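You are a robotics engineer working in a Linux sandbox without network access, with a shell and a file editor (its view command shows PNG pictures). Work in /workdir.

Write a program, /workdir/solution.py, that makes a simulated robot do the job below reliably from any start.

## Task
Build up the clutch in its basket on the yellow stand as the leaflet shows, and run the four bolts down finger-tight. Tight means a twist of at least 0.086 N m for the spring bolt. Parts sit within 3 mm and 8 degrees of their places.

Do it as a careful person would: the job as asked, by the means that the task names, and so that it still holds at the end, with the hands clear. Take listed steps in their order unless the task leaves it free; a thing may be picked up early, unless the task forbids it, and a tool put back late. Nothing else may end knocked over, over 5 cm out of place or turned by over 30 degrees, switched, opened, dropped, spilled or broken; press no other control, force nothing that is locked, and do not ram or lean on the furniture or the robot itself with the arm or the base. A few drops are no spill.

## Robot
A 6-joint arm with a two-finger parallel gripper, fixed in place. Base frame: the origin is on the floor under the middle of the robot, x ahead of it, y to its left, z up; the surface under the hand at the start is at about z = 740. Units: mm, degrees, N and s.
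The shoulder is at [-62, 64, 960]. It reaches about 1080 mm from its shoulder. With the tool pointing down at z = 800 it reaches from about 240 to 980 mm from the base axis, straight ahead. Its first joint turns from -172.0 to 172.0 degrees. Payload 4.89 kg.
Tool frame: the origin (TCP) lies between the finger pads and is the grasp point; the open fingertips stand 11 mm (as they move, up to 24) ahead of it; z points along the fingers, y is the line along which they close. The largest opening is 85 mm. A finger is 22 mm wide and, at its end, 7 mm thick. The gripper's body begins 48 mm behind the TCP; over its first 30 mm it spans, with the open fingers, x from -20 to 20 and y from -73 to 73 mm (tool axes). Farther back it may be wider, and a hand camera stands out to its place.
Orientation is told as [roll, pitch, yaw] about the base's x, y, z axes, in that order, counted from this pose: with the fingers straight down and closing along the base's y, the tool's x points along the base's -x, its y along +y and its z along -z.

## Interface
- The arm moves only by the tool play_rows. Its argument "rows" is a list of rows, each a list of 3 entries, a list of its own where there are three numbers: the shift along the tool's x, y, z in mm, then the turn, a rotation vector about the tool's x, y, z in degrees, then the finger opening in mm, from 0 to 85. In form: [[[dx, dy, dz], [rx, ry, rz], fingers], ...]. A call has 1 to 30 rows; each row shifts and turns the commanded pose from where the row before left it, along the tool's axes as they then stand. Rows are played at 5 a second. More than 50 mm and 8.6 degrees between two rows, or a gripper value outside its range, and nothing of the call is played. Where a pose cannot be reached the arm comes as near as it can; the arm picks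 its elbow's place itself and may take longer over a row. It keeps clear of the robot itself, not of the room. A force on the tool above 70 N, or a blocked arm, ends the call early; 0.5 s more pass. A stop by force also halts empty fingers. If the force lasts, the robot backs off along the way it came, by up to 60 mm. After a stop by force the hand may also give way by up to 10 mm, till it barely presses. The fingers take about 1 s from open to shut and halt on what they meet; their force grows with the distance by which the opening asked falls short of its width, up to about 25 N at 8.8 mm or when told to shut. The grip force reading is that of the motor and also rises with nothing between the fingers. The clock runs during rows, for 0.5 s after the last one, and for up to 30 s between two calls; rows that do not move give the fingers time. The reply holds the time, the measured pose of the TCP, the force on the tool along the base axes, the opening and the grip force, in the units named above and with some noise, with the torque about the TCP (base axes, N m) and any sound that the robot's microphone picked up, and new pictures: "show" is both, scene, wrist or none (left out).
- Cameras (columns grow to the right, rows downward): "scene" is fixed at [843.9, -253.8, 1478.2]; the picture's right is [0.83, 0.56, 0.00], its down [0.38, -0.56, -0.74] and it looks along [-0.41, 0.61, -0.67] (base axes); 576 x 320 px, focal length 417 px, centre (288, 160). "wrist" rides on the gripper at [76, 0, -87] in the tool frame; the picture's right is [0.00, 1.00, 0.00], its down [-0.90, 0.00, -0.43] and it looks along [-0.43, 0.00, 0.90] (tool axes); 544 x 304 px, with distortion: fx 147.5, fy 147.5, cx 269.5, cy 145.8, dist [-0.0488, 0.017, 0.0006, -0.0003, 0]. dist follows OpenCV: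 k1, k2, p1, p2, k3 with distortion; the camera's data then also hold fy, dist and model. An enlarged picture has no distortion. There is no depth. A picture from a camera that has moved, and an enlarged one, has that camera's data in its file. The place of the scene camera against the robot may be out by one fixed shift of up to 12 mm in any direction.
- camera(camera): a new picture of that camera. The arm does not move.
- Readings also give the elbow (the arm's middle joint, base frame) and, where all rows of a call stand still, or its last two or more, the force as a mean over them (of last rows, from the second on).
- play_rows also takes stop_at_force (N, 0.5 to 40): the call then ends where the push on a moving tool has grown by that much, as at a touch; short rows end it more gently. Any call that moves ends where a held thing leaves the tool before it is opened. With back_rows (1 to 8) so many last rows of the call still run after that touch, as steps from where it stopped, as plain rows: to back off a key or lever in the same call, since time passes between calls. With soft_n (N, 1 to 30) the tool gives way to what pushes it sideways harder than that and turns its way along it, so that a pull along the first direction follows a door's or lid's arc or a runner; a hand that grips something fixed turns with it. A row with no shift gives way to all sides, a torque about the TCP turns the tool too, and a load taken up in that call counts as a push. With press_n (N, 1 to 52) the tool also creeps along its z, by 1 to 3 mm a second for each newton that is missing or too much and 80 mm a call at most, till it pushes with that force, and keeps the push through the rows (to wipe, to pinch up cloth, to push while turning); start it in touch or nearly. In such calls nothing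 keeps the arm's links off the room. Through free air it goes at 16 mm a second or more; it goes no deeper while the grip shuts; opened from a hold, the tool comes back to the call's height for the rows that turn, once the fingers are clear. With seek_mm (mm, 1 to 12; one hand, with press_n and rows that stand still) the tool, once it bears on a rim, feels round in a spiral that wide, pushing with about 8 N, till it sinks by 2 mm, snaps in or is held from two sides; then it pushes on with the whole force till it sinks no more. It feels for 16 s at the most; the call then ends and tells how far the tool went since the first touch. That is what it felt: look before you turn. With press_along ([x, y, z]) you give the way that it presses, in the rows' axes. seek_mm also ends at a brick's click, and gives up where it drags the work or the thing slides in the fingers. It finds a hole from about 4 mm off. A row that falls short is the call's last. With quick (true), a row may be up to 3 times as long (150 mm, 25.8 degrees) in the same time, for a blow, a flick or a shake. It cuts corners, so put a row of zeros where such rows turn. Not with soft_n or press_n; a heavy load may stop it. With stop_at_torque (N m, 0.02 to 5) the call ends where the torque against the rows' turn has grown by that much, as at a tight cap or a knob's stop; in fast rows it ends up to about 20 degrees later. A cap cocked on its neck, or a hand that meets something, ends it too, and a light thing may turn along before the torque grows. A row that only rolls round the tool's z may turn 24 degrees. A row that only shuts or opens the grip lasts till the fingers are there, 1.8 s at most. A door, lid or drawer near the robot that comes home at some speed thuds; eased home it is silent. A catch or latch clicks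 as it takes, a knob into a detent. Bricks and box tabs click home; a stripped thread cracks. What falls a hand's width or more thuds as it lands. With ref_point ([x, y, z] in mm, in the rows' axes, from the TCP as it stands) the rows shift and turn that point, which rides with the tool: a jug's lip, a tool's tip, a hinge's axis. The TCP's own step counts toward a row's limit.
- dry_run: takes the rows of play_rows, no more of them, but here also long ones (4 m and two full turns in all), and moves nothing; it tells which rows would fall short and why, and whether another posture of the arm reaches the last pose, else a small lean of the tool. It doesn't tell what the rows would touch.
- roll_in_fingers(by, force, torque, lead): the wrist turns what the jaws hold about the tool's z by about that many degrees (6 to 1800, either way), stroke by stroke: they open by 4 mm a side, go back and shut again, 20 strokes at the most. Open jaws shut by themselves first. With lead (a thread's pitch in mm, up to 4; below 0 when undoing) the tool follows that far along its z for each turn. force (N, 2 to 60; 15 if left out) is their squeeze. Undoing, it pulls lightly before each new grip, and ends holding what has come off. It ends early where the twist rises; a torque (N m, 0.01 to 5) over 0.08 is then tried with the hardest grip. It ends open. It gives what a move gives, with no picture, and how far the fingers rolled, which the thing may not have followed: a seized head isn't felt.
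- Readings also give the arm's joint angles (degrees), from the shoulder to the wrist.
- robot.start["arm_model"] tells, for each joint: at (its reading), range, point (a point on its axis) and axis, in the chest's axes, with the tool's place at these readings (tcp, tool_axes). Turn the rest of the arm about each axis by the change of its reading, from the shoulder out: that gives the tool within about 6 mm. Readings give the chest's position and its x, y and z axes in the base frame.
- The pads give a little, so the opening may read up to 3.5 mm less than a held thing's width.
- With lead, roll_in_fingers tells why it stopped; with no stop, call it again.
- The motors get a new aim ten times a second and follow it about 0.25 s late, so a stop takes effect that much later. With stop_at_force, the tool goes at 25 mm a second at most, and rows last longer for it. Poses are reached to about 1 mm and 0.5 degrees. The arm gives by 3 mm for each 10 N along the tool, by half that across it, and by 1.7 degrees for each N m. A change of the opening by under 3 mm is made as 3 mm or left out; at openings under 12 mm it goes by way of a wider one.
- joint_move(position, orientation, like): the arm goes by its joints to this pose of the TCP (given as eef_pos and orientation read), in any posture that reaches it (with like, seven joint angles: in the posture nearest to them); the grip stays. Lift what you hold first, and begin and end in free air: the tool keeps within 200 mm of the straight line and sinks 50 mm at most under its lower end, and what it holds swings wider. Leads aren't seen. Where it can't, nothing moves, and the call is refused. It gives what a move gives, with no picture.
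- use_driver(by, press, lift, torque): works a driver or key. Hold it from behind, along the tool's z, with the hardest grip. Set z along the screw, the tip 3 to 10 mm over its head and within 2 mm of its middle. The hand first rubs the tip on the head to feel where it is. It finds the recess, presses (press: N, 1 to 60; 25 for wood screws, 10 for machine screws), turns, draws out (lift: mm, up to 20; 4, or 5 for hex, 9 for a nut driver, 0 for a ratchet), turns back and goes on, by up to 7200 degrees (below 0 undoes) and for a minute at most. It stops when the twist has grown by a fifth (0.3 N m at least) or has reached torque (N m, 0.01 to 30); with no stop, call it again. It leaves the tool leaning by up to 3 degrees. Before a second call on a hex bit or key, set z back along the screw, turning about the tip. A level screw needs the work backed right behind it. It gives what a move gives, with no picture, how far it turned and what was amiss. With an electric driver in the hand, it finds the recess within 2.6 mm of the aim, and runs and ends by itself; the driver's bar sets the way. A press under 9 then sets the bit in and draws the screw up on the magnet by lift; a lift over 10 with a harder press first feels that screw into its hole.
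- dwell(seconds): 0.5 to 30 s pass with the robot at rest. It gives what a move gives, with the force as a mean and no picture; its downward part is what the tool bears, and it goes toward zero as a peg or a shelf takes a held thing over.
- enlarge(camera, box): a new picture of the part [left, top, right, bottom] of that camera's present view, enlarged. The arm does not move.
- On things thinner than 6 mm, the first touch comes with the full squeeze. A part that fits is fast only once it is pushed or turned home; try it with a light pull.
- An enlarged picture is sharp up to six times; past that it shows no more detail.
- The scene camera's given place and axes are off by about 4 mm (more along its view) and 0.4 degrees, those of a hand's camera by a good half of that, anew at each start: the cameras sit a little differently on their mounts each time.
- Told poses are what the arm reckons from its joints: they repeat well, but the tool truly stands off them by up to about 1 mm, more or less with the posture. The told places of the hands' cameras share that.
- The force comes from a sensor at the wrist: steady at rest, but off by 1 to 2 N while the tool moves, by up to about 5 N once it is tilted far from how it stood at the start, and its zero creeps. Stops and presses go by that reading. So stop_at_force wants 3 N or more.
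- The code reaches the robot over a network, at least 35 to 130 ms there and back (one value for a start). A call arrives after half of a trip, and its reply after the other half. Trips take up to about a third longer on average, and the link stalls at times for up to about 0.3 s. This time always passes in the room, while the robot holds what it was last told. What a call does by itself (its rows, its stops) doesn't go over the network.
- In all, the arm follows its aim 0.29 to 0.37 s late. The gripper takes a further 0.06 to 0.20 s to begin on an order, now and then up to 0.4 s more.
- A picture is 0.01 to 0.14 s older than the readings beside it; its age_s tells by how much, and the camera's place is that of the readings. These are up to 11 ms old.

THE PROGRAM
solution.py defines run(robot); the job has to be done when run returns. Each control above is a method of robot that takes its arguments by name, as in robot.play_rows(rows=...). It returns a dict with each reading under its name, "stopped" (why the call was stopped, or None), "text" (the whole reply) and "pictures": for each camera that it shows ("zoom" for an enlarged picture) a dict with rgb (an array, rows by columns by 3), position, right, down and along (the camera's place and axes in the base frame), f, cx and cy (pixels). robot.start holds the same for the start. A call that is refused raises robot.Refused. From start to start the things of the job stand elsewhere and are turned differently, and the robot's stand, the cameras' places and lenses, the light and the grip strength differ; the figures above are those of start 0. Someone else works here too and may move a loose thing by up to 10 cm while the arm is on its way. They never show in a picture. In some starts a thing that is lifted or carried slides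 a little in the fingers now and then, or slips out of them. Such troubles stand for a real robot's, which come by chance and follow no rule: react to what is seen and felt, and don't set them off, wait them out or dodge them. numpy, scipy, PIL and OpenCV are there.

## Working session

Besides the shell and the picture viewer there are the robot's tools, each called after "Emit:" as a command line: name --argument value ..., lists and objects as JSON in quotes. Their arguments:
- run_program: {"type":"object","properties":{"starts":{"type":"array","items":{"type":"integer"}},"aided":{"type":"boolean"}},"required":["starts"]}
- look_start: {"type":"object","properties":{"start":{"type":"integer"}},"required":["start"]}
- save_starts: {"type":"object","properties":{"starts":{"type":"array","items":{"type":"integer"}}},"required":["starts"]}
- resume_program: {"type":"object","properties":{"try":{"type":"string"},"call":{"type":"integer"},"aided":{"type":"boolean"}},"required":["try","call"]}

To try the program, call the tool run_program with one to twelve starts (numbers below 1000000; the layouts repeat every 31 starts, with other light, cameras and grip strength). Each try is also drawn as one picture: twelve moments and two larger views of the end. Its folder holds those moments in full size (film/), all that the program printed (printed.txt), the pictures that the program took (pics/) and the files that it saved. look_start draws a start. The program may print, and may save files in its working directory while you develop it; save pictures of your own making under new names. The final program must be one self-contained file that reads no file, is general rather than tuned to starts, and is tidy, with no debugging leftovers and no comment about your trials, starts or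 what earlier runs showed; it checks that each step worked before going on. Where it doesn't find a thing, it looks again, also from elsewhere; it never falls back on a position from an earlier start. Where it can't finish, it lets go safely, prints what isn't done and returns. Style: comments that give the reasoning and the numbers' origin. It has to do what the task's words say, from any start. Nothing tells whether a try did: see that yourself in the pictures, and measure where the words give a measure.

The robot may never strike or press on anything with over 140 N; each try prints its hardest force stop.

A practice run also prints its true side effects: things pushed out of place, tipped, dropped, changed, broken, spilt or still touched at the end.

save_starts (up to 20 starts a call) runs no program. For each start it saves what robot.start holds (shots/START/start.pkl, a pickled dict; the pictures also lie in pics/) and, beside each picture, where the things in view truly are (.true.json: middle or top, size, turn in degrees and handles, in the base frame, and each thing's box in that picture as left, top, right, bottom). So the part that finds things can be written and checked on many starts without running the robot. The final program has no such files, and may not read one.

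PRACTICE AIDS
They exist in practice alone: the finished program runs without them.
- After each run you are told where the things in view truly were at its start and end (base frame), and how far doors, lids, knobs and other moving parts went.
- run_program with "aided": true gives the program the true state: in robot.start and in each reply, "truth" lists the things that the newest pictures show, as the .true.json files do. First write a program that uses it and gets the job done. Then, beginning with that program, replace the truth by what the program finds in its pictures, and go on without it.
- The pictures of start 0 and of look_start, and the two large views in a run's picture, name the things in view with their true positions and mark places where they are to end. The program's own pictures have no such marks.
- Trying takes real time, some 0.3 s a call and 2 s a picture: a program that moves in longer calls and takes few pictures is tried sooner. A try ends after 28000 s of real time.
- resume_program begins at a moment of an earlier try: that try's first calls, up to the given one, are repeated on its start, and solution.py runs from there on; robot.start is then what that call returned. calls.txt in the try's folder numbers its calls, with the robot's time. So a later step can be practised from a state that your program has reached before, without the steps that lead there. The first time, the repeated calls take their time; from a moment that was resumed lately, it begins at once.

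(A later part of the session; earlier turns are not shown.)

```bash
cd /workdir; cat src/b_parts.py
```

```text
# ---------------------------------------------------------------- the parts
# All sizes were measured in enlarged pictures. A part's frame has its origin in the middle
# of its underside and z along its axis; the stand's and the boards' origins lie on the table.

TABLE = 740.0
BOARD_HALF, BOARD_TOP = 150.0, 9.0
FLOOR, SHAFT_TOP, RIM = 26.0, 46.0, 52.0             # the basket's heights over the table
POST_CIRCLE, POST_TOP, DRUM_TOP = 26.0, 47.0, 21.0   # the hub's

POSTS = [POST_CIRCLE * heading(yaw) for yaw in range(45, 360, 90)]

BOARD_EDGES = repeated(4, line([BOARD_HALF, -145, BOARD_TOP], [BOARD_HALF, 145, BOARD_TOP], 40))
STAND_EDGES = repeated(4, line([74.6, -70, 12], [74.6, 70, 12], 20))
SHAFT_EDGES = repeated(4, line([5.45, -4, SHAFT_TOP], [5.45, 4, SHAFT_TOP], 8))
POST_EDGES = repeated(4, *[arc(r, POST_TOP, 16, (POST_CIRCLE, 0)) for r in (3.15, 4.5)], first=45)
BOSS_EDGES = np.vstack([arc(10.2, 22, 24), arc(5.4, 22, 16)])


def shell(profile, centre=(0, 0), spacing=2.0):
    """Points on the surface that a profile [(radius, z), ...] sweeps about the vertical."""
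    stations = [line([r0, 0, z0], [r1, 0, z1], int(np.hypot(r1 - r0, z1 - z0) / spacing))[:, [0, 2]]
                for (r0, z0), (r1, z1) in zip(profile, profile[1:])]
    return np.vstack([arc(r, z, int(2 * np.pi * r / spacing) + 1, centre)[:, :3]
                      for r, z in np.vstack([profile] + stations)])


def sheet(corner, a, b, spacing=2.0):
    """Points on the parallelogram that the vectors a and b span from corner."""
    s, t = np.meshgrid(*[np.linspace(0, 1, int(np.linalg.norm(v) / spacing) + 2) for v in (a, b)])
    return corner + np.outer(s, a) + np.outer(t, b)


class Grip:
    """A way to hold a part. H is the part's pose in the tool frame, width its width between
    the pads and opening the one to come down with. Only a hold for_seat serves to fit the part."""

    def __init__(self, kind, part, tool, width, opening, merit=0.0, for_seat=True, rough=False):
        self.kind, self.part, self.tool, self.H = kind, part, tool, inverse(tool) @ part
        self.width, self.opening, self.merit, self.for_seat, self.rough = width, opening, merit, for_seat, rough
        self.beyond = 0.0      # how much deeper the fingers may go, to find the top that the part lies on


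class Disc:
    """A large round part. It is spotted by its circles and colours and placed by its edges."""
    window = 85.0            # how much of the surroundings a close look shows
    period = 45.0            # it looks the same after a turn by this
    least, count = 0.4, 1    # the lowest score worth a close look (a clear view gives about 1); how many there are
    rests, rolls, leans = (), (0,), (0 * Y, 6 * Y, -6 * Y, 12 * Y, -12 * Y)

    @property
    def middle(self):
        return self.face * Z

    def rate(self, plan, view, z, zones=None):
        """zones: (colour, inner and outer radius, its share that counts nothing, and fully)."""
        rgb, seen = plan.lay([view], z, lambda v: v.smooth)
        score = np.maximum(plan.circles(rgb, seen, self.circles), 0)
        for hue, inner, outer, low, high in self.zones[:zones]:
            layer = view.sample(view.hue[hue], np.clip(view.project(plan.points(z)), -9, 9999))
            score *= ramp(plan.mean(layer, seen, plan.band(inner, outer)), low, high)
        return score

    def refit(self, views, T, spread, reaches=(3.0, 1.5, 0.8, 0.5)):
        return fit(views, self.edges, T, spread, reaches)

    def snap(self, views, T, spread):
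        return self.refit(views, T, spread, (2.0, 1.0, 0.5))

    def rough_grips(self, T):
        return []

    def from_above(self, T, tips, yaw, width, merit=0.0):
        """Holds along the part's axis, with the shut fingertips about the part's point tips.
        At the limits of the arm's reach the hand has to lean a little."""
        return [Grip(self, T, T @ pose(tips, pointing(yaw) @ spin(lean)) @ pose(-tip_reach(width) * Z),
                     width, width + 10, merit - 0.6 * np.linalg.norm(lean)) for lean in self.leans]

    def thin_grips(self, T, point, yaw, width):
        """On its rails or pedestal the fingertips reach well below a thin part. If it has come
        to lie on a bare top, they go down till they touch that."""
        grips = self.from_above(T, point + 0.6 * Z, yaw, width, -4.0)
        for grip in grips:
            grip.beyond = 2.5
        return grips + [grip for depth in (2, 1) for grip in self.from_above(T, point - depth * Z, yaw, width, depth)]

    def locate(self, views, near, ground, within=28.0):
        """Pose and share. It is sought lying level first and, failing that, tilted by up to 56 degrees."""
        found = self.search(views, near, within, [Z], self.radius / 40, np.arange(-16, 17, 4.0))
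        if found[1] < 0.74:
            axes = [axis for axis in directions(8) if axis[2] > 0.55]
            found = best([found, self.search(views, near, within, axes, self.radius / 22, np.arange(-24, 25, 6.0))])
        return found

    def search(self, views, near, within, axes, cell, heights):
        """The views agree on its circles only in their true plane. The likeliest planes are
        fitted to the edges that run all round; then the turn is tried in small steps."""
        guesses = []
        for axis in axes:
            plan = Plan(near, self.radius + within, cell, axis)
            for z in heights + near[2]:
                score = sum(self.rate(plan, view, z, zones=1) for view in views)
                guesses += [(plan.tipped @ pose([*xy, z - self.face]), s) for s, xy in plan.peaks(score, 0.1, 10)[:1]]
        fits = [fit(views, self.rims, T, [3, 3, 4, 5, 5, 0.01], (4, 2, 1)) for T in distinct(guesses, 14)]
        tries = [self.refit(views, T @ level((0, 0, 0), yaw), [1, 1, 1, 1, 1, 4], (2, 1))
                 for T in distinct(fits, 3) for yaw in np.arange(0, self.period, 3.0)]
        return best([(pose(near), 0.0)] + [self.refit(views, T, [3, 3, 4, 5, 5, 4], (1.5, 0.8, 0.5))
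                                           for T in distinct(tries, 4)])


def best(fits):
    return max(fits, key=lambda fit: fit[1])


def distinct(fits, count):
    """The best poses of [(pose, merit)], leaving out those within 2 mm and 2 degrees of a better one."""
    chosen = []
    for T, _ in sorted(fits, key=lambda fit: -fit[1]):
        if len(chosen) < count and all(np.linalg.norm((T - other)[:3, 3]) > 2
                                       or np.linalg.norm(spin_of(T[:3, :3] @ other[:3, :3].T)) > 2 for other in chosen):
            chosen.append(T)
    return chosen


class Washer(Disc):
    name, radius, height, face = "thrust washer", 19.0, 2.0, 2.0
    window, period = 45.0, 1.0
    circles, zones = (11.3, 18.95), [("wood", 13, 17, 0.9, 0.5), ("red", 0, 17, 0.2, 0.05)]
    rims = edges = np.vstack([arc(18.95, 2), arc(11.3, 2, 36)])
    body = shell([(11.3, 2), (19, 2)])

    def grips(self, T):
        return [grip for yaw in range(0, 360, 15) for grip in self.thin_grips(T @ level((0, 0, 0), yaw), 0 * Z, 90, 38.0)]


class Hub(Disc):
    name, radius, height, face = "hub", 52.0, POST_TOP, 4.0
    period, rolls = 90.0, (0, -2, 2, -4, 4)      # a fit can catch on the wrong ones of the posts' circles
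    circles, zones = (52.0,), [("grey", 43, 50, 0.3, 0.7), ("grey", 0, 36, 0.4, 0.7)]
    rims = np.vstack([arc(52, 4, 64), arc(34.9, DRUM_TOP, 48)])
    edges = np.vstack([rims, POST_EDGES])
    body = np.vstack([shell([(0, 4), (52, 4)], spacing=4), shell([(35, DRUM_TOP), (42, DRUM_TOP)], spacing=3)]
                     + [shell([(5.5, 22), (5.5, POST_TOP), (3, POST_TOP)], post[:2]) for post in POSTS])

    def grips(self, T):
        """Across two opposite posts, 16 mm down from their tops."""
        return [grip for yaw in range(45, 360, 90) for grip in self.from_above(T, (POST_TOP - 16) * Z, yaw, 63.0)]


class Ring(Disc):
    leans, rolls = Disc.leans + (5 * X, -5 * X), (0, -2.5, 2.5)

    @property
    def rims(self):
        return np.vstack([arc(r, self.face, 64) for r in self.circles])

    def grips(self, T):
        """A ring is wider than the hand opens, so its wall is pinched, at a tab or a notch.
        The inner pad, 22 mm wide, bears on the bore with its two edges."""
        inner = np.sqrt(self.circles[0] ** 2 - 11 ** 2)
        return [grip for yaw in range(0, 360, 45) for side in (-90, 90) for grip in self.thin_grips(
            T, (inner + self.radius) / 2 * heading(yaw + side), yaw, self.radius - inner)]


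class FrictionPlate(Ring):
    name, radius, height, face = "friction plate", 59.3, 3.0, 3.0
    circles, count = (42.7, 52.7), 3
    edges = np.vstack([arc(42.7, 3, 64), repeated(
        8, arc(52.7, 3, 6, span=(9, 36)), line([59.3, -5, 3], [59.3, 5, 3]),
        *[line([54, y, 3], [58.5, y, 3], 3) for y in (-5.77, 5.77)])])
    body = shell([(42.7, 3), (52.7, 3)], spacing=3)

    def rate(self, plan, view, z, zones=None):
        """By its lining, which covers 60 % of the ring: the grooves between the pads drown the circles."""
        layer, seen = plan.lay([view], z, lambda v: v.hue["lining"])
        ring, inside, outside = (plan.mean(layer, seen, plan.band(*r)) for r in ((43, 52.5), (33, 42), (54, 63)))
        return (ring - inside - outside) / 0.6


class SteelPlate(Ring):
    name, radius, height, face = "steel plate", 52.3, 2.0, 2.0
    circles, zones = (39.65, 52.3), [("grey", 43, 51, 0.3, 0.7), ("grey", 0, 36, 0.7, 0.4)]
    count = 2
    edges = np.vstack([arc(52.3, 2, 64), repeated(
        8, arc(39.65, 2, 6, span=(9, 36)), line([42.7, -3, 2], [42.7, 3, 2]),
        *[line([40, y, 2], [42.2, y, 2], 3) for y in (-4.05, 4.05)])])
    body = shell([(39.7, 2), (52.3, 2)], spacing=3)


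class PressurePlate(Disc):
    name, radius, height, face = "pressure plate", 52.0, 22.0, 8.0
    period = 90.0
    circles, zones = (52.0,), [("blue", 0, 50, 0.2, 0.6)]
    rims = np.vstack([arc(52, 8, 64), BOSS_EDGES])
    edges = np.vstack([rims, repeated(4, arc(6.3, 8, 16, (POST_CIRCLE, 0)), first=45)])
    body = shell([(52, 8), (11, 8), (11, 22), (5, 22)], spacing=3)

    def grips(self, T):
        """By the boss, with the fingers between the holes so that the posts pass them."""
        return [grip for yaw in range(0, 360, 90) for grip in self.from_above(T, 11 * Z, yaw, 22.0)]


class Turned:
    """A small turned part that may lie any way. It is spotted by its colour and placed by its
    outline. pieces: its convex lengths, each as (number of sides, [(radius, z), ...])."""
    window, period, least = 45.0, 15.0, 0.3
    gaps, rolls, creases, flat_ends = 0.0, (0,), np.empty((0, 6)), False

    def __init__(self):
        self.middle = self.height / 2 * Z
        self.corners = [np.vstack([arc(r, z, sides)[:, :3] for r, z in profile]) for sides, profile in self.pieces]
        self.planes = [ConvexHull(corners).equations for corners in self.corners]
        self.body = np.vstack([shell(profile, spacing=1.5) for _, profile in self.pieces])

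    def rate(self, plan, view, z):
        """Its colour on the spot, less (by the weight alone) that colour round about."""
        layer, seen = plan.lay([view], z, lambda v: v.hue[self.hue])
        return (plan.mean(layer, seen, plan.band(0, 8))
                - self.alone * plan.mean(layer, seen, plan.band(17, 26), least=0.2))

    def mask(self, view, point):
        """The part's colour, with the gaps between a spring's coils closed."""
        side = 2 * int(self.gaps * view.scale(point) / 2) + 1
        return cv2.morphologyEx(view.hue[self.hue], cv2.MORPH_CLOSE,
                                cv2.getStructuringElement(cv2.MORPH_ELLIPSE, (side, side)))

    def hulls(self, view, T):
        """Each piece's outline, as points of the part and as pixels."""
        pixels = [view.project(carry(T, corners)).astype(np.float32) for corners in self.corners]
        orders = [cv2.convexHull(uv, returnPoints=False)[:, 0] for uv in pixels]
        return [(corners[order], uv[order]) for corners, uv, order in zip(self.corners, pixels, orders)]

    def crossed(self, view, T, edges, both_ways):
        """For which edge points the line of sight runs through the part: in front of the
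        point, or with both_ways anywhere. Grazing it by under 0.2 mm doesn't count."""
        rays, crossed = unit(carry(inverse(T), view.eye) - edges[:, :3]), False
        for planes in self.planes:
            slope = rays @ planes[:, :3].T + 1e-9
            at = -(edges[:, :3] @ planes[:, :3].T + planes[:, 3] + 0.2) / slope
            enter, leave = np.where(slope < 0, at, -1e9).max(1), np.where(slope > 0, at, 1e9).min(1)
            crossed = crossed | (enter < leave) & (both_ways | (leave > 0))
        return crossed

    def rims(self, view, T):
        return np.vstack([loop(points) for points, _ in self.hulls(view, T)])

    def outline(self, view, T):
        edges = self.rims(view, T)
        return edges[~self.crossed(view, T, edges, True)]

    def visible(self, view, T):
        edges = np.vstack([self.rims(view, T), self.creases])
        return edges[~self.crossed(view, T, edges, False)]

    def refit(self, views, T, spread, reaches=(3.0, 1.5, 0.8)):
        """First to the colour's outline, which nothing else imitates, then to the sharper edges."""
        masks = [self.mask(view, carry(T, self.middle)) for view in views]
        T, share = fit(views, self.outline, T, spread, reaches, masks, self.middle, close=0.7)
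        if not len(self.creases):
            return T, share
        T, sharp = fit(views, self.visible, T, spread, (1.2, 0.8, 0.5), about=self.middle)
        return T, (share + sharp) / 2

    def snap(self, views, T, spread):
        """From close by. The sharp edges alone are better where more of its colour lies behind it."""
        if not len(self.creases):
            return self.refit(views, T, spread, (2.0, 1.0, 0.6))
        return fit(views, self.visible, T, spread, (1.5, 0.8, 0.5), about=self.middle)

    def template(self, view, T, middle, scale):
        """Weights, on a millimetre grid, that reward colour inside the outline and none round it."""
        fine = np.zeros((147, 147), np.uint8)
        for _, uv in self.hulls(view, T):
            cv2.fillConvexPoly(fine, np.int32(16 * (3 * (uv - middle) / scale + 73)), 1, shift=4)
        inside = cv2.resize(np.float32(fine), (49, 49), interpolation=cv2.INTER_AREA)
        around = cv2.dilate(inside, np.ones((5, 5))) - inside
        return inside / (2 * self.radius * self.height) - 0.15 * around / around.sum()

    def locate(self, views, near, ground):
        """Pose and share. Each direction of the axis gives a template that is slid over the views;
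        the best few are fitted. Poses that float over the ground or sink into it are marked down."""
        steps = np.arange(-15, 15.1, 1.5)
        spots = near + np.stack(np.meshgrid(steps, steps, np.arange(-18, 18.1, 1.5)), -1).reshape(-1, 3)
        heights, crops = spots[:, 2] - ground(spots), []
        for view in views:
            scale, middle = view.scale(near), view.project(near)
            grid = middle + scale * np.dstack(np.meshgrid(np.arange(-55, 56), np.arange(-55, 56)))
            crop = view.sample(cv2.GaussianBlur(self.mask(view, near), (0, 0), scale / 2), grid)
            crops.append((view, scale, middle, 2 * crop - 1))

        def merit(R, spots, heights):
            T, total = pose(near - R @ self.middle, R), 0.0
            for view, scale, middle, crop in crops:
                response = cv2.matchTemplate(crop, self.template(view, T, middle, scale), cv2.TM_CCORR)
                total = total + view.sample(response, (view.project(spots) - middle)[None] / scale + 31)[0]
            gap = heights + ((self.body - self.middle) @ R[2]).min()
            return (total / len(views) - 0.15 * ramp(np.abs(gap - 1), 2.5, 7)
                    - 0.3 * ramp(np.hypot(*(spots - near)[:, :2].T), 10, 22))

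        tries = []
        for axis in directions(15):
            R = swing(Z, axis)
            merits = merit(R, spots, heights)
            tries.append((merits.max(), pose(spots[merits.argmax()] - R @ self.middle, R)))
        chosen, fits = [], []
        for _, T in sorted(tries, key=lambda t: -t[0]):
            if len(chosen) < 5 and all(angle_between(T[:3, 2], other[:3, 2]) > 25 for other in chosen):
                chosen.append(T)
        for first in chosen:
            for roll in self.rolls:
                T, share = self.refit(views, first @ level((0, 0, 0), roll), [3, 3, 3, 12, 12, 12], (3, 2, 1.2, 0.8))
                spot = carry(T, [self.middle])
                fits.append((share + merit(T[:3, :3], spot, spot[:, 2] - ground(spot))[0], T, share))
        return max(fits, key=lambda t: t[0])[1:]

    def grips(self, T):
        """Holds across the axis, with the fingers closing on the level and the hand leaning
        in the upright plane through the axis. The pads are slid about over each length that
        can be held; a hold counts by how much of that length they cover."""
        tilt, axis, grips = tilt_of(T), T[:3, 2], []
        if tilt < 8:
            ways = [(yaw, lean) for yaw in range(0, 360, 15) for lean in (0, -15, 15, -30, 30, -45)]
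            asides = (0, -4, 4, -8, 8)
        elif tilt > 172:
            ways, asides = [(yaw, lean) for yaw in range(0, 360, 45) for lean in (-50, -30, 0, 30)], (0, -4, 4)
        else:
            leans = [*range(-60, 41, 10), -min(tilt, 63), min(tilt, 40)]
            ways, asides = [(bearing(axis) + side, lean) for side in (0, 180) for lean in leans], range(-9, 10, 3)
        for rank, (low, high, width) in enumerate(self.holds):
            length = carry(T, np.outer(np.arange(low + 0.25, high, 0.5), Z))
            for yaw, lean in ways:
                R = pointing(yaw, lean)
                along = (length - length.mean(0)) @ R
                proud = (carry(T, self.body) - length.mean(0)) @ R
                proud = proud[np.abs(proud[:, 1]) > width / 2 + 1.2]          # such as the bolt's flange
                # The pads square the part up: its x comes to lie along their closing line.
                held = unit(axis - (axis @ R[:, 1]) * R[:, 1])
                squared = np.array([R[:, 1], np.cross(held, R[:, 1]), held]).T
                part = pose(length.mean(0) - (low + high) / 2 * held, squared)
                askew = angle_between(-R[:, 2], held)
                for aside in asides:
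                    for depth in self.depths:
                        covered = 0.5 * ((np.abs(along[:, 0] - aside) < 9.5) & (along[:, 2] < depth - 1.5)).sum()
                        fouls = (np.abs(proud[:, 0] - aside) < 11.8) & (proud[:, 2] < depth + 0.8)
                        if covered >= min(3.0, high - low) and not fouls.any():
                            tool = pose(length.mean(0) + R @ [aside, 0, depth - tip_reach(width)], R)
                            merit = (0.4 * min(covered, 7) - 0.06 * abs(aside) - 0.01 * (abs(lean) + askew)
                                     - 1.5 * rank)
                            grips.append(Grip(self, part, tool, width, 24.0, merit, rank == 0 and askew <= self.askew
                                              and abs(aside) <= self.aside and depth <= self.deepest))
        return grips

    def rough_grips(self, T):
        """Holds on the part's middle from any side, good enough to carry it to a better place as it lies."""
        grips, middle = [], carry(T, self.middle)
        for yaw, lean in product(range(0, 360, 15), (0, -30, 30, -45, 42, -58)):
            R = pointing(yaw, lean)
            body = (carry(T, self.body) - middle) @ R
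            sides = body[[body[:, 1].argmin(), body[:, 1].argmax()]]
            width, centre = sides[1, 1] - sides[0, 1], sides.mean(0)
            skew = np.hypot(*(sides[1] - sides[0])[[0, 2]]) / width
            if min(angle_between(R[:, 1], T[:3, 2]), angle_between(-R[:, 1], T[:3, 2])) < 8 and self.flat_ends:
                centre, skew = np.zeros(3), 0.0
            for depth in (1.5, 3, 5):
                tool = pose(middle + R @ (centre + (depth - tip_reach(width)) * Z), R)
                grips.append(Grip(self, T, tool, width, width + 8, 0.3 * depth - 3 * skew - 0.01 * abs(lean), False, True))
        return grips


def loop(points):
    """The edges of a closed polygon, a point every 1.3 mm or so."""
    return np.vstack([line(a, b, int(round(np.linalg.norm(b - a) / 1.3)))
                      for a, b in zip(points, np.roll(points, -1, 0))])


def directions(step):
    """Unit vectors all over the sphere, about step degrees apart."""
    return [np.sin(tilt) * heading(yaw) + np.cos(tilt) * Z for tilt in np.radians(np.arange(0, 181, step))
            for yaw in np.linspace(0, 360, max(1, int(360 / step * np.sin(tilt))), endpoint=False)]


# holds: (from, to, width) along the axis, the best first; only that one serves for fitting the
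# part, and only with the hand at most askew degrees and aside millimetres off its axis.
# depths: how far the fingertips reach past a hold's middle; for fitting, up to deepest.
# rests: the tilts at which it stays when put down, from the most useful on.

class Spring(Turned):
    name, count, radius, height, hue, alone, gaps = "spring", 4, 8.8, 24.0, "red", 0.0, 3.5
    pieces = [(32, [(8.8, 0), (8.8, 24)])]
    holds, depths = [(14, 24, 17.6), (4, 20, 17.6)], (1, 3, 5, 7)
    askew, aside, deepest, rests, flat_ends = 8, 4, 7, (0, 90), True

    def grips(self, T):
        """Either end may be the top."""
        ends = (T, T @ pose(self.height * Z, spin(180 * X)))
        return [grip for end in ends if tilt_of(end) < 135 for grip in Turned.grips(self, end)]


class Bolt(Turned):
    name, count, radius, height, hue, alone = "bolt", 4, 9.4, 25.6, "gold", 2.0
    pieces = [(14, [(1.4, 0), (2.9, 2.3), (2.9, 14.4)]), (32, [(9.4, 14.4), (9.4, 16)]),
              (6, [(6.93, 16), (6.93, 25.6)])]
    creases, rolls = loop(arc(6.93, 25.6, 6)[:, :3]), (0, 20, 40)
    holds, depths = [(16, 25.6, 13.0), (14.4, 16, 18.8), (2, 14, 6.0)], (0, 1, 2, 3, 4.5, 6)
    askew, aside, deepest = 20, 4, 6
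    # It lies on flange and tip at 63 degrees, but tips over onto its head if it lands hard,
    # so it is let go 2 degrees short of that, with the flange already down.
    rests = (65, 109)


class Pin(Turned):
    name, count, radius, height, hue, alone = "lifter pin", 1, 8.0, 22.0, "dark", 2.0
    pieces = [(16, [(2.8, 0), (4, 1.5), (4, 12)]), (32, [(8, 12), (8, 19.7), (6.8, 22)])]
    creases = arc(6.8, 22, 32)
    holds, depths = [(12, 21, 16.0), (2, 12, 8.0)], (0.5, 2, 3.5, 5)
    askew, aside, deepest, rests = 8, 0, 0.5, (0, 70)


WASHER, HUB, FRICTION, STEEL, PLATE = Washer(), Hub(), FrictionPlate(), SteelPlate(), PressurePlate()
SPRING, BOLT, PIN = Spring(), Bolt(), Pin()
KINDS = [WASHER, HUB, FRICTION, STEEL, PLATE, SPRING, BOLT, PIN]
```

```bash
cd /workdir; cat src/c_bench.py
```

```text
# ---------------------------------------------------------------- the bench

CRUISE = TABLE + 140.0       # the TCP's height on the way: what it holds clears the finished clutch by 9 mm
EYE_LEVEL = TABLE + 207.0    # the camera's height for a close look, with the fingertips 20 mm over the clutch

# The camera with its bracket, and the wrist's flange, in the tool frame.
UPPER_BOXES = np.array([([38, -32, -118], [102, 32, -74]), ([-45, -45, -242], [45, 45, -100])], float)
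# Extra room wanted round each of hand_boxes and UPPER_BOXES: the pads' place is known best.
ALLOWANCE = np.array([5, 0, 0, 1, 3, 3, 0, 0, 1, 3, 3, 7, 10], float)


class Sighting:
    """Something that looks like a loose part."""

    def __init__(self, kind, spot, score):
        self.kind, self.spot, self.score = kind, spot, score

    def envelope(self):
        radius = self.kind.radius + (4 if isinstance(self.kind, Turned) else 2)
        return self.spot * [1, 1, 0] + shell([(0, TABLE + 19), (radius, TABLE + 19), (0, TABLE + 11 + self.kind.height)],
                                             spacing=5)


def board_fixtures(left):
    """Points on a board's edge and on what is fixed to it, in the board's frame. The left one has
    three pairs of rails and the washer's pedestal; the right one two pairs and nine pegs."""
    points = [BOARD_EDGES[:, :3], repeated(4, line([BOARD_HALF, -150, BOARD_TOP], [BOARD_HALF, 150, BOARD_TOP], 150))[:, :3]]
    for x, y in [(-75, 75), (-75, -75), (75, 75)] if left else [(75, 75), (75, -75)]:
        points += [sheet([x - 52, y + rail - 3, 17], 104 * X, 6 * Y, 3) for rail in (-25, 25)]
    if left:
        points.append(shell([(12, 17), (10, 17), (10, 21), (0, 21)]))
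    else:
        for i in (-1, 0, 1):
            for j in (-1, 0, 1):
                radius, top = [(8.0, 23), (7.0, 25), (5.5, 17)][abs(i) + abs(j)]
                points.append(shell([(radius, 11), (radius, top), (0, top)], (48 * i - 75, 48 * j - 75), 1.5))
    return np.vstack(points)


STAND_BODY = np.vstack([sheet([-75, -75, 14], 150 * X, 150 * Y, 3),
                        shell([(69, 22), (59, 26), (59, RIM), (53.5, RIM), (53.5, FLOOR)], spacing=2.5),
                        shell([(53, FLOOR), (11, FLOOR), (11, SHAFT_TOP), (0, SHAFT_TOP)], spacing=4)])


def best_square(plan, layer, seen, half, yaws, inset, allowed=1.0):
    """Score and pose of the square whose rim, inset wide, best has the layer inside and not outside."""
    x, y = plan.offsets(1.45 * half + 20)
    found = []
    for yaw in yaws:
        c, s = heading(yaw)[:2]
        out = np.maximum(np.abs(c * x + s * y), np.abs(c * y - s * x)) - half
        score = plan.mean(layer, seen, (out < 0) & (out > -inset)) - plan.mean(layer, seen, (out > 0) & (out < 14))
        i, j = np.unravel_index((score * allowed).argmax(), score.shape)
        found.append((score[i, j], level([*plan.xy[i, j], TABLE], yaw)))
    return max(found, key=lambda t: t[0])


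class Bench:
    """What stands where, and how to get about among it."""

    def __init__(self, arm, eyes):
        self.arm, self.eyes = arm, eyes
        self.stand = self.frame = None       # frame: at the stand, x along the boards, y toward the leaflet
        self.boards, self.loose, self.doubted, self.fitted, self.surveys = [], [], [], [], 0
        self.fixed = self.leaflet = np.empty((0, 3))

    # ---- getting about

    def camera_at(self, eye, yaw, lean=0.0):
        """The tool pose that puts the camera at eye."""
        R = pointing(yaw, lean)
        return pose(eye - R @ CAMERA_AT, R)

    def travel(self, goal):
        """Up, across and down. Places beside the leaflet are left and reached straight from the front."""
        route = []
        for T in (self.arm.aim, goal):
            T = shifted(T, max(0.0, CRUISE - T[2, 3]) * Z)
            behind = max(0.0, carry(inverse(self.frame), T[:3, 3])[1] - 40)
            far = apart(self.arm.p, goal[:3, 3]) > 150
            route.append([T, shifted(T, -behind * far * self.frame[:3, 1])])
        if apart(self.arm.p, goal[:3, 3]) < 150 and min(self.arm.p[2], goal[2, 3]) > CRUISE - 25:
            route = [[], []]
        self.arm.move(*route[0], *route[1][::-1], goal)

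    def ground(self, points):
        """The height of the table or board under each point."""
        points = np.asarray(points, float)
        height = np.full(points.shape[:-1], self.stand[2, 3])
        for board in self.boards:
            height[(np.abs(carry(inverse(board), points)[..., :2]) < BOARD_HALF).all(-1)] += BOARD_TOP
        return height

    def obstacles(self, near, leave_out=lambda sighting: False):
        clutch = np.vstack([STAND_BODY] + [carry(T, kind.body) for kind, T in self.fitted])
        points = np.vstack([self.fixed, self.leaflet, carry(self.stand, clutch)]
                           + [s.envelope() for s in self.loose if not leave_out(s)])
        # Only tall things matter beyond the fingers' reach, as the hand leans by 63 degrees at most.
        distance = np.hypot(*(points - near)[:, :2].T)
        return points[(distance < 400) & (points[:, 2] - TABLE > 0.25 * (distance - 130))]

    def clearance(self, T, openings, points):
        """By how much the hand at T, at these openings, stays clear of the points and the ground."""
        wrist, beyond = self.arm.wrist(T)
        if beyond is not None or wrist[:, 2].min() < TABLE + 125:      # its housings are up to 60 mm in radius
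            return -np.inf
        if angle_between(wrist[2] - wrist[0], T[:3, 0]) > 150:         # the last joint has +-175 degrees
            return -np.inf
        local, least = carry(inverse(T), points), np.inf
        if len(self.leaflet):
            least = np.linalg.norm(self.leaflet[::7, None] - wrist, axis=2).min() - 70
        for opening in openings:
            for (low, high), allowance in zip(np.vstack([hand_boxes(opening), UPPER_BOXES]), ALLOWANCE):
                corners = carry(T, np.where([[i & 1, i & 2, i & 4] for i in range(8)], high, low))
                if (corners[:, 2] - self.ground(corners)).min() < allowance + 0.3:
                    return -np.inf
                gaps = np.maximum(low - local, local - high)
                gaps = gaps[gaps.max(1) < allowance + 12]
                if len(gaps):
                    inside = np.minimum(gaps.max(1), 0)
                    least = min(least, (np.linalg.norm(np.maximum(gaps, 0), axis=1) + inside).min() - allowance)
        return least

    # ---- finding the stand, the boards and the leaflet

    def spot_stand(self, view):
        """Where a yellow ring of the stand's size surrounds something that isn't yellow; else None."""
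        plan = Plan(self.arm.shoulder, 1100, 4.0)
        yellow, seen = plan.lay([view], TABLE + 12, lambda v: v.hue["gold"])
        rim, middle, beyond = (plan.mean(yellow, seen, plan.band(*r)) for r in ((68, 82), (0, 50), (112, 130)))
        peaks = plan.peaks(rim - 2 * middle - 2 * beyond, 0.05, 100)
        return np.append(peaks[0][1], TABLE) if peaks else None

    def stand_guesses(self):
        """From the scene camera first, then from the hand camera looking all round."""
        arm = self.arm
        yield self.spot_stand(View(arm.robot.start["pictures"]["scene"]))
        for turn in (0, -90, 90, -160):
            arm.move(pose(arm.p, pointing(arm.azimuth(arm.p) + turn)))
            yield self.spot_stand(self.eyes.look(arm.p - 300 * Z, 1000))
            yield self.spot_stand(View(arm.robot.camera(camera="scene")["pictures"]["scene"]))

    def stand_near(self, guess):
        """Looks down on the guess from 430 mm. Returns the stand's pose, a wide and a near view; else None."""
        self.arm.move(self.camera_at(guess + 430 * Z, self.arm.azimuth(guess)))
        wide = self.eyes.look(guess, 1000)
        guess = self.spot_stand(wide)
        if guess is not None:
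            view, plan = self.eyes.look(guess, 150), Plan(guess, 140, 1.5)
            score, stand = best_square(plan, *plan.lay([view], TABLE + 12, lambda v: v.hue["gold"]),
                                       75, range(0, 90, 2), 6)
            if score > 0.3:
                return stand, wide, view
        return None

    def follow_stand(self):
        """The stand is not fixed to the table. Finds it again, with what is in it, if it has been shifted."""
        self.arm.rise(max(0.0, CRUISE + 60 - self.arm.p[2]), step=35)
        found = self.stand_near(self.stand[:3, 3])
        if not found:
            raise Trouble("the yellow stand is lost from sight")
        stand, _, view = found
        stand = level([*stand[:2, 3], self.stand[2, 3]], yaw_of(self.stand) + wrap(yaw_of(stand) - yaw_of(self.stand), 90))
        self.stand, _ = fit([view], STAND_EDGES, stand, [5, 5, 0.01, 0.01, 0.01, 3], (5, 3, 1.5))

    def find_stand(self):
        arm, eyes = self.arm, self.eyes
        arm.opening = 85.0
        arm.rise(max(0.0, TABLE + 340 - arm.p[2]), step=35)      # the leaflet stands 270 mm high
        found = next(filter(None, (self.stand_near(guess) for guess in self.stand_guesses() if guess is not None)), None)
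        if not found:
            raise Trouble("the yellow stand was not found")
        stand, wide, view = found
        floor = view.sample(view.smooth, view.project(carry(stand, arc(25, FLOOR)[None, :, :3])))
        eyes.white = np.median(floor[0], axis=0)
        # The boards lie to the stand's sides, and the robot stands in front of it.
        wood = materials(wide.smooth, eyes.white)["wood"]

        def boards_beside(frame):
            points = carry(frame, np.vstack([sheet([x, -130, BOARD_TOP], 200 * X, 200 * Y, 10) for x in (-360, 160)]))
            points = points[wide.sees(points)]
            return wide.sample(wood, wide.project(points)[None]).mean() if len(points) else 0.0
        frames = [stand @ level((0, 0, 0), yaw) for yaw in range(0, 360, 90)]
        self.frame = max((F for F in frames if carry(inverse(F), arm.shoulder)[1] < 0), key=boards_beside)
        self.stand = self.frame
        self.calibrate()

    def calibrate(self):
        """Finds how the hand camera sits on its mount, together with the stand's pose, from five
        views with the hand turned and leaning. A touch on the shaft ties the heights to the fingertips."""
        arm, eyes, views = self.arm, self.eyes, []
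        top, azimuth = carry(self.stand, SHAFT_TOP * Z), arm.azimuth(self.stand[:3, 3])
        for turn, lean, height, back in ((0, 0, 230, 0), (-100, 0, 150, 0), (100, 0, 150, 0),
                                         (50, 22, 130, 110), (-40, -18, 160, 20)):
            arm.move(self.camera_at(top + height * Z - back * heading(azimuth + turn), azimuth + turn, lean))
            views.append(eyes.look(top - 25 * Z, 85))
        arm.opening = 0.0
        arm.move(pose(top + 90 * Z, pointing(azimuth)), pose(top + 36 * Z, pointing(azimuth)))
        if not arm.feel(-20 * Z):
            raise Trouble("the shaft was not where the pictures showed it")
        table = arm.p[2] - tip_reach(0) - SHAFT_TOP
        arm.opening = 85.0
        arm.rise(70, step=25)

        edges = np.vstack([STAND_EDGES, SHAFT_EDGES])
        x = np.r_[np.zeros(6), self.stand[:3, 3], yaw_of(self.stand)]

        def misses(x):
            # The priors are the stated errors of the mount, and the touch's 0.2 mm.
            parts = [x[:3] / 3, x[3:6] / 0.3, np.full(25, (x[8] - table) / 1.0)]
            for view, points, target, normal in matches:
                view.mend(x[:6])
                parts.append(((view.project(carry(level(x[6:9], x[9]), points)) - target) * normal).sum(1))
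            return np.concatenate(parts)
        for reach in (14, 8, 5, 3, 2, 2):
            matches = []
            for view in views:
                view.mend(x[:6])
                seen = edges[view.sees(carry(level(x[6:9], x[9]), edges[:, :3]))]
                target, normal, found = find_edges(view, placed(level(x[6:9], x[9]), seen), reach)
                matches.append((view, seen[found, :3], target[found], normal[found]))
            x = least_squares(misses, x, loss="cauchy", f_scale=max(0.4, reach / 6)).x
        if np.median(np.abs(misses(x))) > 0.6:
            raise Trouble("the views of the stand do not agree")
        eyes.mount, self.stand = x[:6], level(x[6:9], x[9])

    def find_furniture(self, views):
        plan = Plan(self.frame[:3, 3], 620, 3.0)
        local = carry(inverse(self.frame), plan.points(TABLE))
        wood, seen = plan.lay(views, TABLE + BOARD_TOP, lambda v: v.hue["wood"])
        self.boards, fixed = [], []
        for side in (-1, 1):
            allowed = np.hypot(local[..., 0] - 270 * side, local[..., 1]) < 190
            score, board = best_square(plan, wood, seen, BOARD_HALF, yaw_of(self.frame) + np.arange(-24, 25, 2), 14, allowed)
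            if score < 0.4:
                raise Trouble("a board was not found")
            board[2, 3] = self.stand[2, 3]
            board, _ = fit(views, BOARD_EDGES, board, [9, 9, 0.01, 0.01, 0.01, 3], (8, 4, 2, 1.5))
            self.boards.append(board)
            fixed.append(carry(board, board_fixtures(side < 0)))
        self.fixed = np.vstack(fixed)
        self.frame = level(self.stand[:3, 3], bearing(self.boards[0][:3, 0] + self.boards[1][:3, 0]))

        # The leaflet's foot is a 425 mm line with white paper behind it and none before it.
        paper, seen = plan.lay(views, TABLE, lambda v: v.hue["grey"])
        allowed = (np.abs(local[..., 0]) < 250) & (local[..., 1] > 90) & (local[..., 1] < 330)
        x, y = plan.offsets(260)
        found = []
        for yaw in yaw_of(self.frame) + np.arange(-30, 31, 2):
            c, s = heading(yaw)[:2]
            along, behind = np.abs(c * x + s * y), c * y - s * x
            inside = (along < 212) & (behind > 0) & (behind < 12)
            score = plan.mean(paper, seen, inside) - plan.mean(paper, seen, (along < 240) & (np.abs(behind) < 12) & ~inside)
            found += [(peak, level([*xy, TABLE], yaw)) for peak, xy in plan.peaks(np.float32(score * allowed), 0.3, 200)[:1]]
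        if found:      # it leans back by 145 mm over its height of 265 mm
            foot = max(found, key=lambda t: t[0])[1]
            self.leaflet = carry(foot, sheet([-220, -3, 0], 440 * X, np.array([0, 148, 272]), 8))

    # ---- finding the parts

    def survey(self):
        """Looks the bench over from four places, which differ from one survey to the next,
        and lists the loose parts."""
        views, yaw = [], yaw_of(self.frame)
        if abs(wrap(yaw - self.arm.azimuth(self.stand[:3, 3]))) > 90:
            yaw += 180
        x_shift, y_shift = ((0, -20), (110, -100), (-90, 30), (60, -170))[self.surveys % 4]
        self.surveys += 1
        stops = [carry(self.frame, [x + x_shift, y_shift, 0]) for x in (-390, -130, 130, 390)]
        for stop in stops[::1 if apart(stops[0], self.arm.p) < apart(stops[-1], self.arm.p) else -1]:
            self.arm.opening = 85.0
            self.travel(self.camera_at(stop + 330 * Z - 40 * heading(yaw), yaw))
            middle = stop - y_shift * self.frame[:3, 1]
            views += [self.eyes.look(middle + aside * self.frame[:3, 1], 140) for aside in (-140, 130)]
        if not len(self.fixed):
            self.find_furniture(views)
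        self.list_parts(views)

    def list_parts(self, views):
        """The best sightings of each kind that is still to be fitted. Large parts come first,
        since their holes and shadows can pass for small ones."""
        self.loose = []
        for kind in KINDS:
            left = kind.count - sum(fitted is kind for fitted, _ in self.fitted)
            if left:
                for sighting in sorted((s for view in views for s in self.sightings(kind, view)), key=lambda s: -s.score):
                    listed = sum(s.kind is kind for s in self.loose)
                    if listed < left and not self.explained(sighting):
                        self.loose.append(sighting)

    def sightings(self, kind, view):
        height, width = view.rgb.shape[:2]
        plan = Plan(view.at_height([width / 2, height / 2], TABLE), 330, 2.0 if kind.radius > 30 else 1.5)
        z = TABLE + 17
        if kind in (BOLT, PIN):      # the stand has the one's colour and its gear the other's
            plan.blind = np.abs(carry(inverse(self.stand), plan.points(z))[..., :2]).max(2) < 79
        for score, xy in plan.peaks(kind.rate(plan, view, z), kind.least, max(9, kind.radius / 2)):
            # A steep view tells the place better than a slanting one.
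            doubts = sum(other.kind is kind and apart(other.spot, xy) < 12 for other in self.doubted)
            yield Sighting(kind, np.append(xy, z), score * -view.ray(view.project([*xy, z]))[2] * 0.4 ** doubts)

    def explained(self, sighting):
        """Whether a sighting is nothing new: listed already, the clutch or the leaflet."""
        kind, spot = sighting.kind, sighting.spot
        for other in self.loose:
            solid = other.kind in (WASHER, HUB, PLATE)
            if (other.kind is kind or solid) and apart(spot, other.spot) < max(15, other.kind.radius):
                return True
        if len(self.leaflet):
            along, back = unit(self.leaflet[1] - self.leaflet[0]), spot - self.leaflet[0]
            depth = back @ np.cross(Z, along)
            if depth > -8 and -0.6 * depth < back @ along < 440 + 0.6 * depth:
                return True
        x, y, _ = carry(inverse(self.frame), spot)
        return abs(x) > 620 or abs(y) > 400 or np.hypot(x, y) < (70 if kind is SPRING else 45)

    def close_views(self, point, window):
        """Three views of a point, from its sides and from the near side. The hand is turned to keep
        clear of the leaflet, and tipped about the point where the arm can't reach over it."""
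        arm, options = self.arm, []
        points, across = self.obstacles(point), heading(bearing(point - arm.shoulder) + 90)
        ways = product((0, 12, -12, 24, -24, -34, -44), (0, -45, 45, -90, 90, -135, 135))
        for tip, turn in sorted(ways, key=lambda way: abs(way[0]) + abs(way[1]) / 8):
            yaw = arm.azimuth(point) + turn
            tipped = pose(point, spin(tip * across)) @ pose(-point)
            poses = [tipped @ self.camera_at(np.append(point[:2], EYE_LEVEL) + aside * heading(yaw + 90) - back * heading(yaw), yaw)
                     for aside, back in ((-85, 0), (0, 70), (85, 0))]
            options.append((min(self.clearance(T, [85.0], points) for T in poses), poses))
            if options[-1][0] > 6:
                break
        room, poses = max(options, key=lambda option: option[0])
        if room < 0:
            raise Trouble("there is no room to look")
        views = []
        for T in poses[::1 if apart(poses[0][:3, 3], arm.p) < apart(poses[-1][:3, 3], arm.p) else -1]:
            arm.opening = 85.0
            self.travel(T)
            views.append(self.eyes.look(point, window))
        return views

    def neighbours(self, kind, T, views):
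        """Points that all views show in a small part's colour, other than those of the part at T."""
        middle = carry(T, kind.height / 2 * Z)
        plan = Plan(middle, kind.window, 1.5)
        points = np.vstack([plan.points(z).reshape(-1, 3) for z in np.arange(3, 38, 2.0) + self.stand[2, 3]])
        points = points[points[:, 2] > self.ground(points)]
        found = []
        for other in (SPRING, BOLT, PIN):
            keep = points
            if other is not SPRING:      # shadows, the stand and the washer share the others' colours
                spots = [s.spot for s in self.loose if s.kind is other] + [np.zeros(3)]
                keep = keep[cKDTree(np.array(spots)[:, :2]).query(keep[:, :2])[0] < 22]
            votes = np.zeros(len(keep))
            for view in views:
                pixels = np.clip(view.project(keep).round().astype(int), 0, np.array(view.rgb.shape[1::-1]) - 1)
                shown = other.mask(view, middle)[pixels[:, 1], pixels[:, 0]] > 0.5
                seen = view.sees(keep)
                votes += np.where(seen, np.where(shown, 1, -9), 0)
            found.append(keep[votes >= 2])
        found = np.vstack(found)
        # The views leave a peak over the part itself; it lies within the part's outline from above.
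        own = cKDTree(carry(T, kind.body)[:, :2]).query(found[:, :2])[0] < 2.5
        if isinstance(kind, Turned):
            hull = cv2.convexHull(np.float32(carry(T, kind.body)[:, :2]))
            own |= np.array([cv2.pointPolygonTest(hull, xy, True) > -1.5 for xy in found[:, :2].tolist()], bool)
        return found[~own]

    def free_spots(self, near):
        """Places on the boards with at least 35 mm of bare wood all round, the nearest good ones first."""
        points = np.vstack([self.fixed, carry(self.stand, STAND_BODY)] + [s.envelope() for s in self.loose])
        spots = np.vstack([carry(board, sheet([-110, -110, BOARD_TOP], 220 * X, 220 * Y, 12)) for board in self.boards])
        room = cKDTree(points[:, :2]).query(spots[:, :2])[0]
        merit, chosen = np.minimum(room, 60) - 0.03 * np.linalg.norm(spots - near, axis=1), []
        for i in np.argsort(-merit):
            if room[i] > 35 and len(chosen) < 3 and all(apart(spots[i], other) > 60 for other in chosen):
                chosen.append(spots[i])
        return chosen
```

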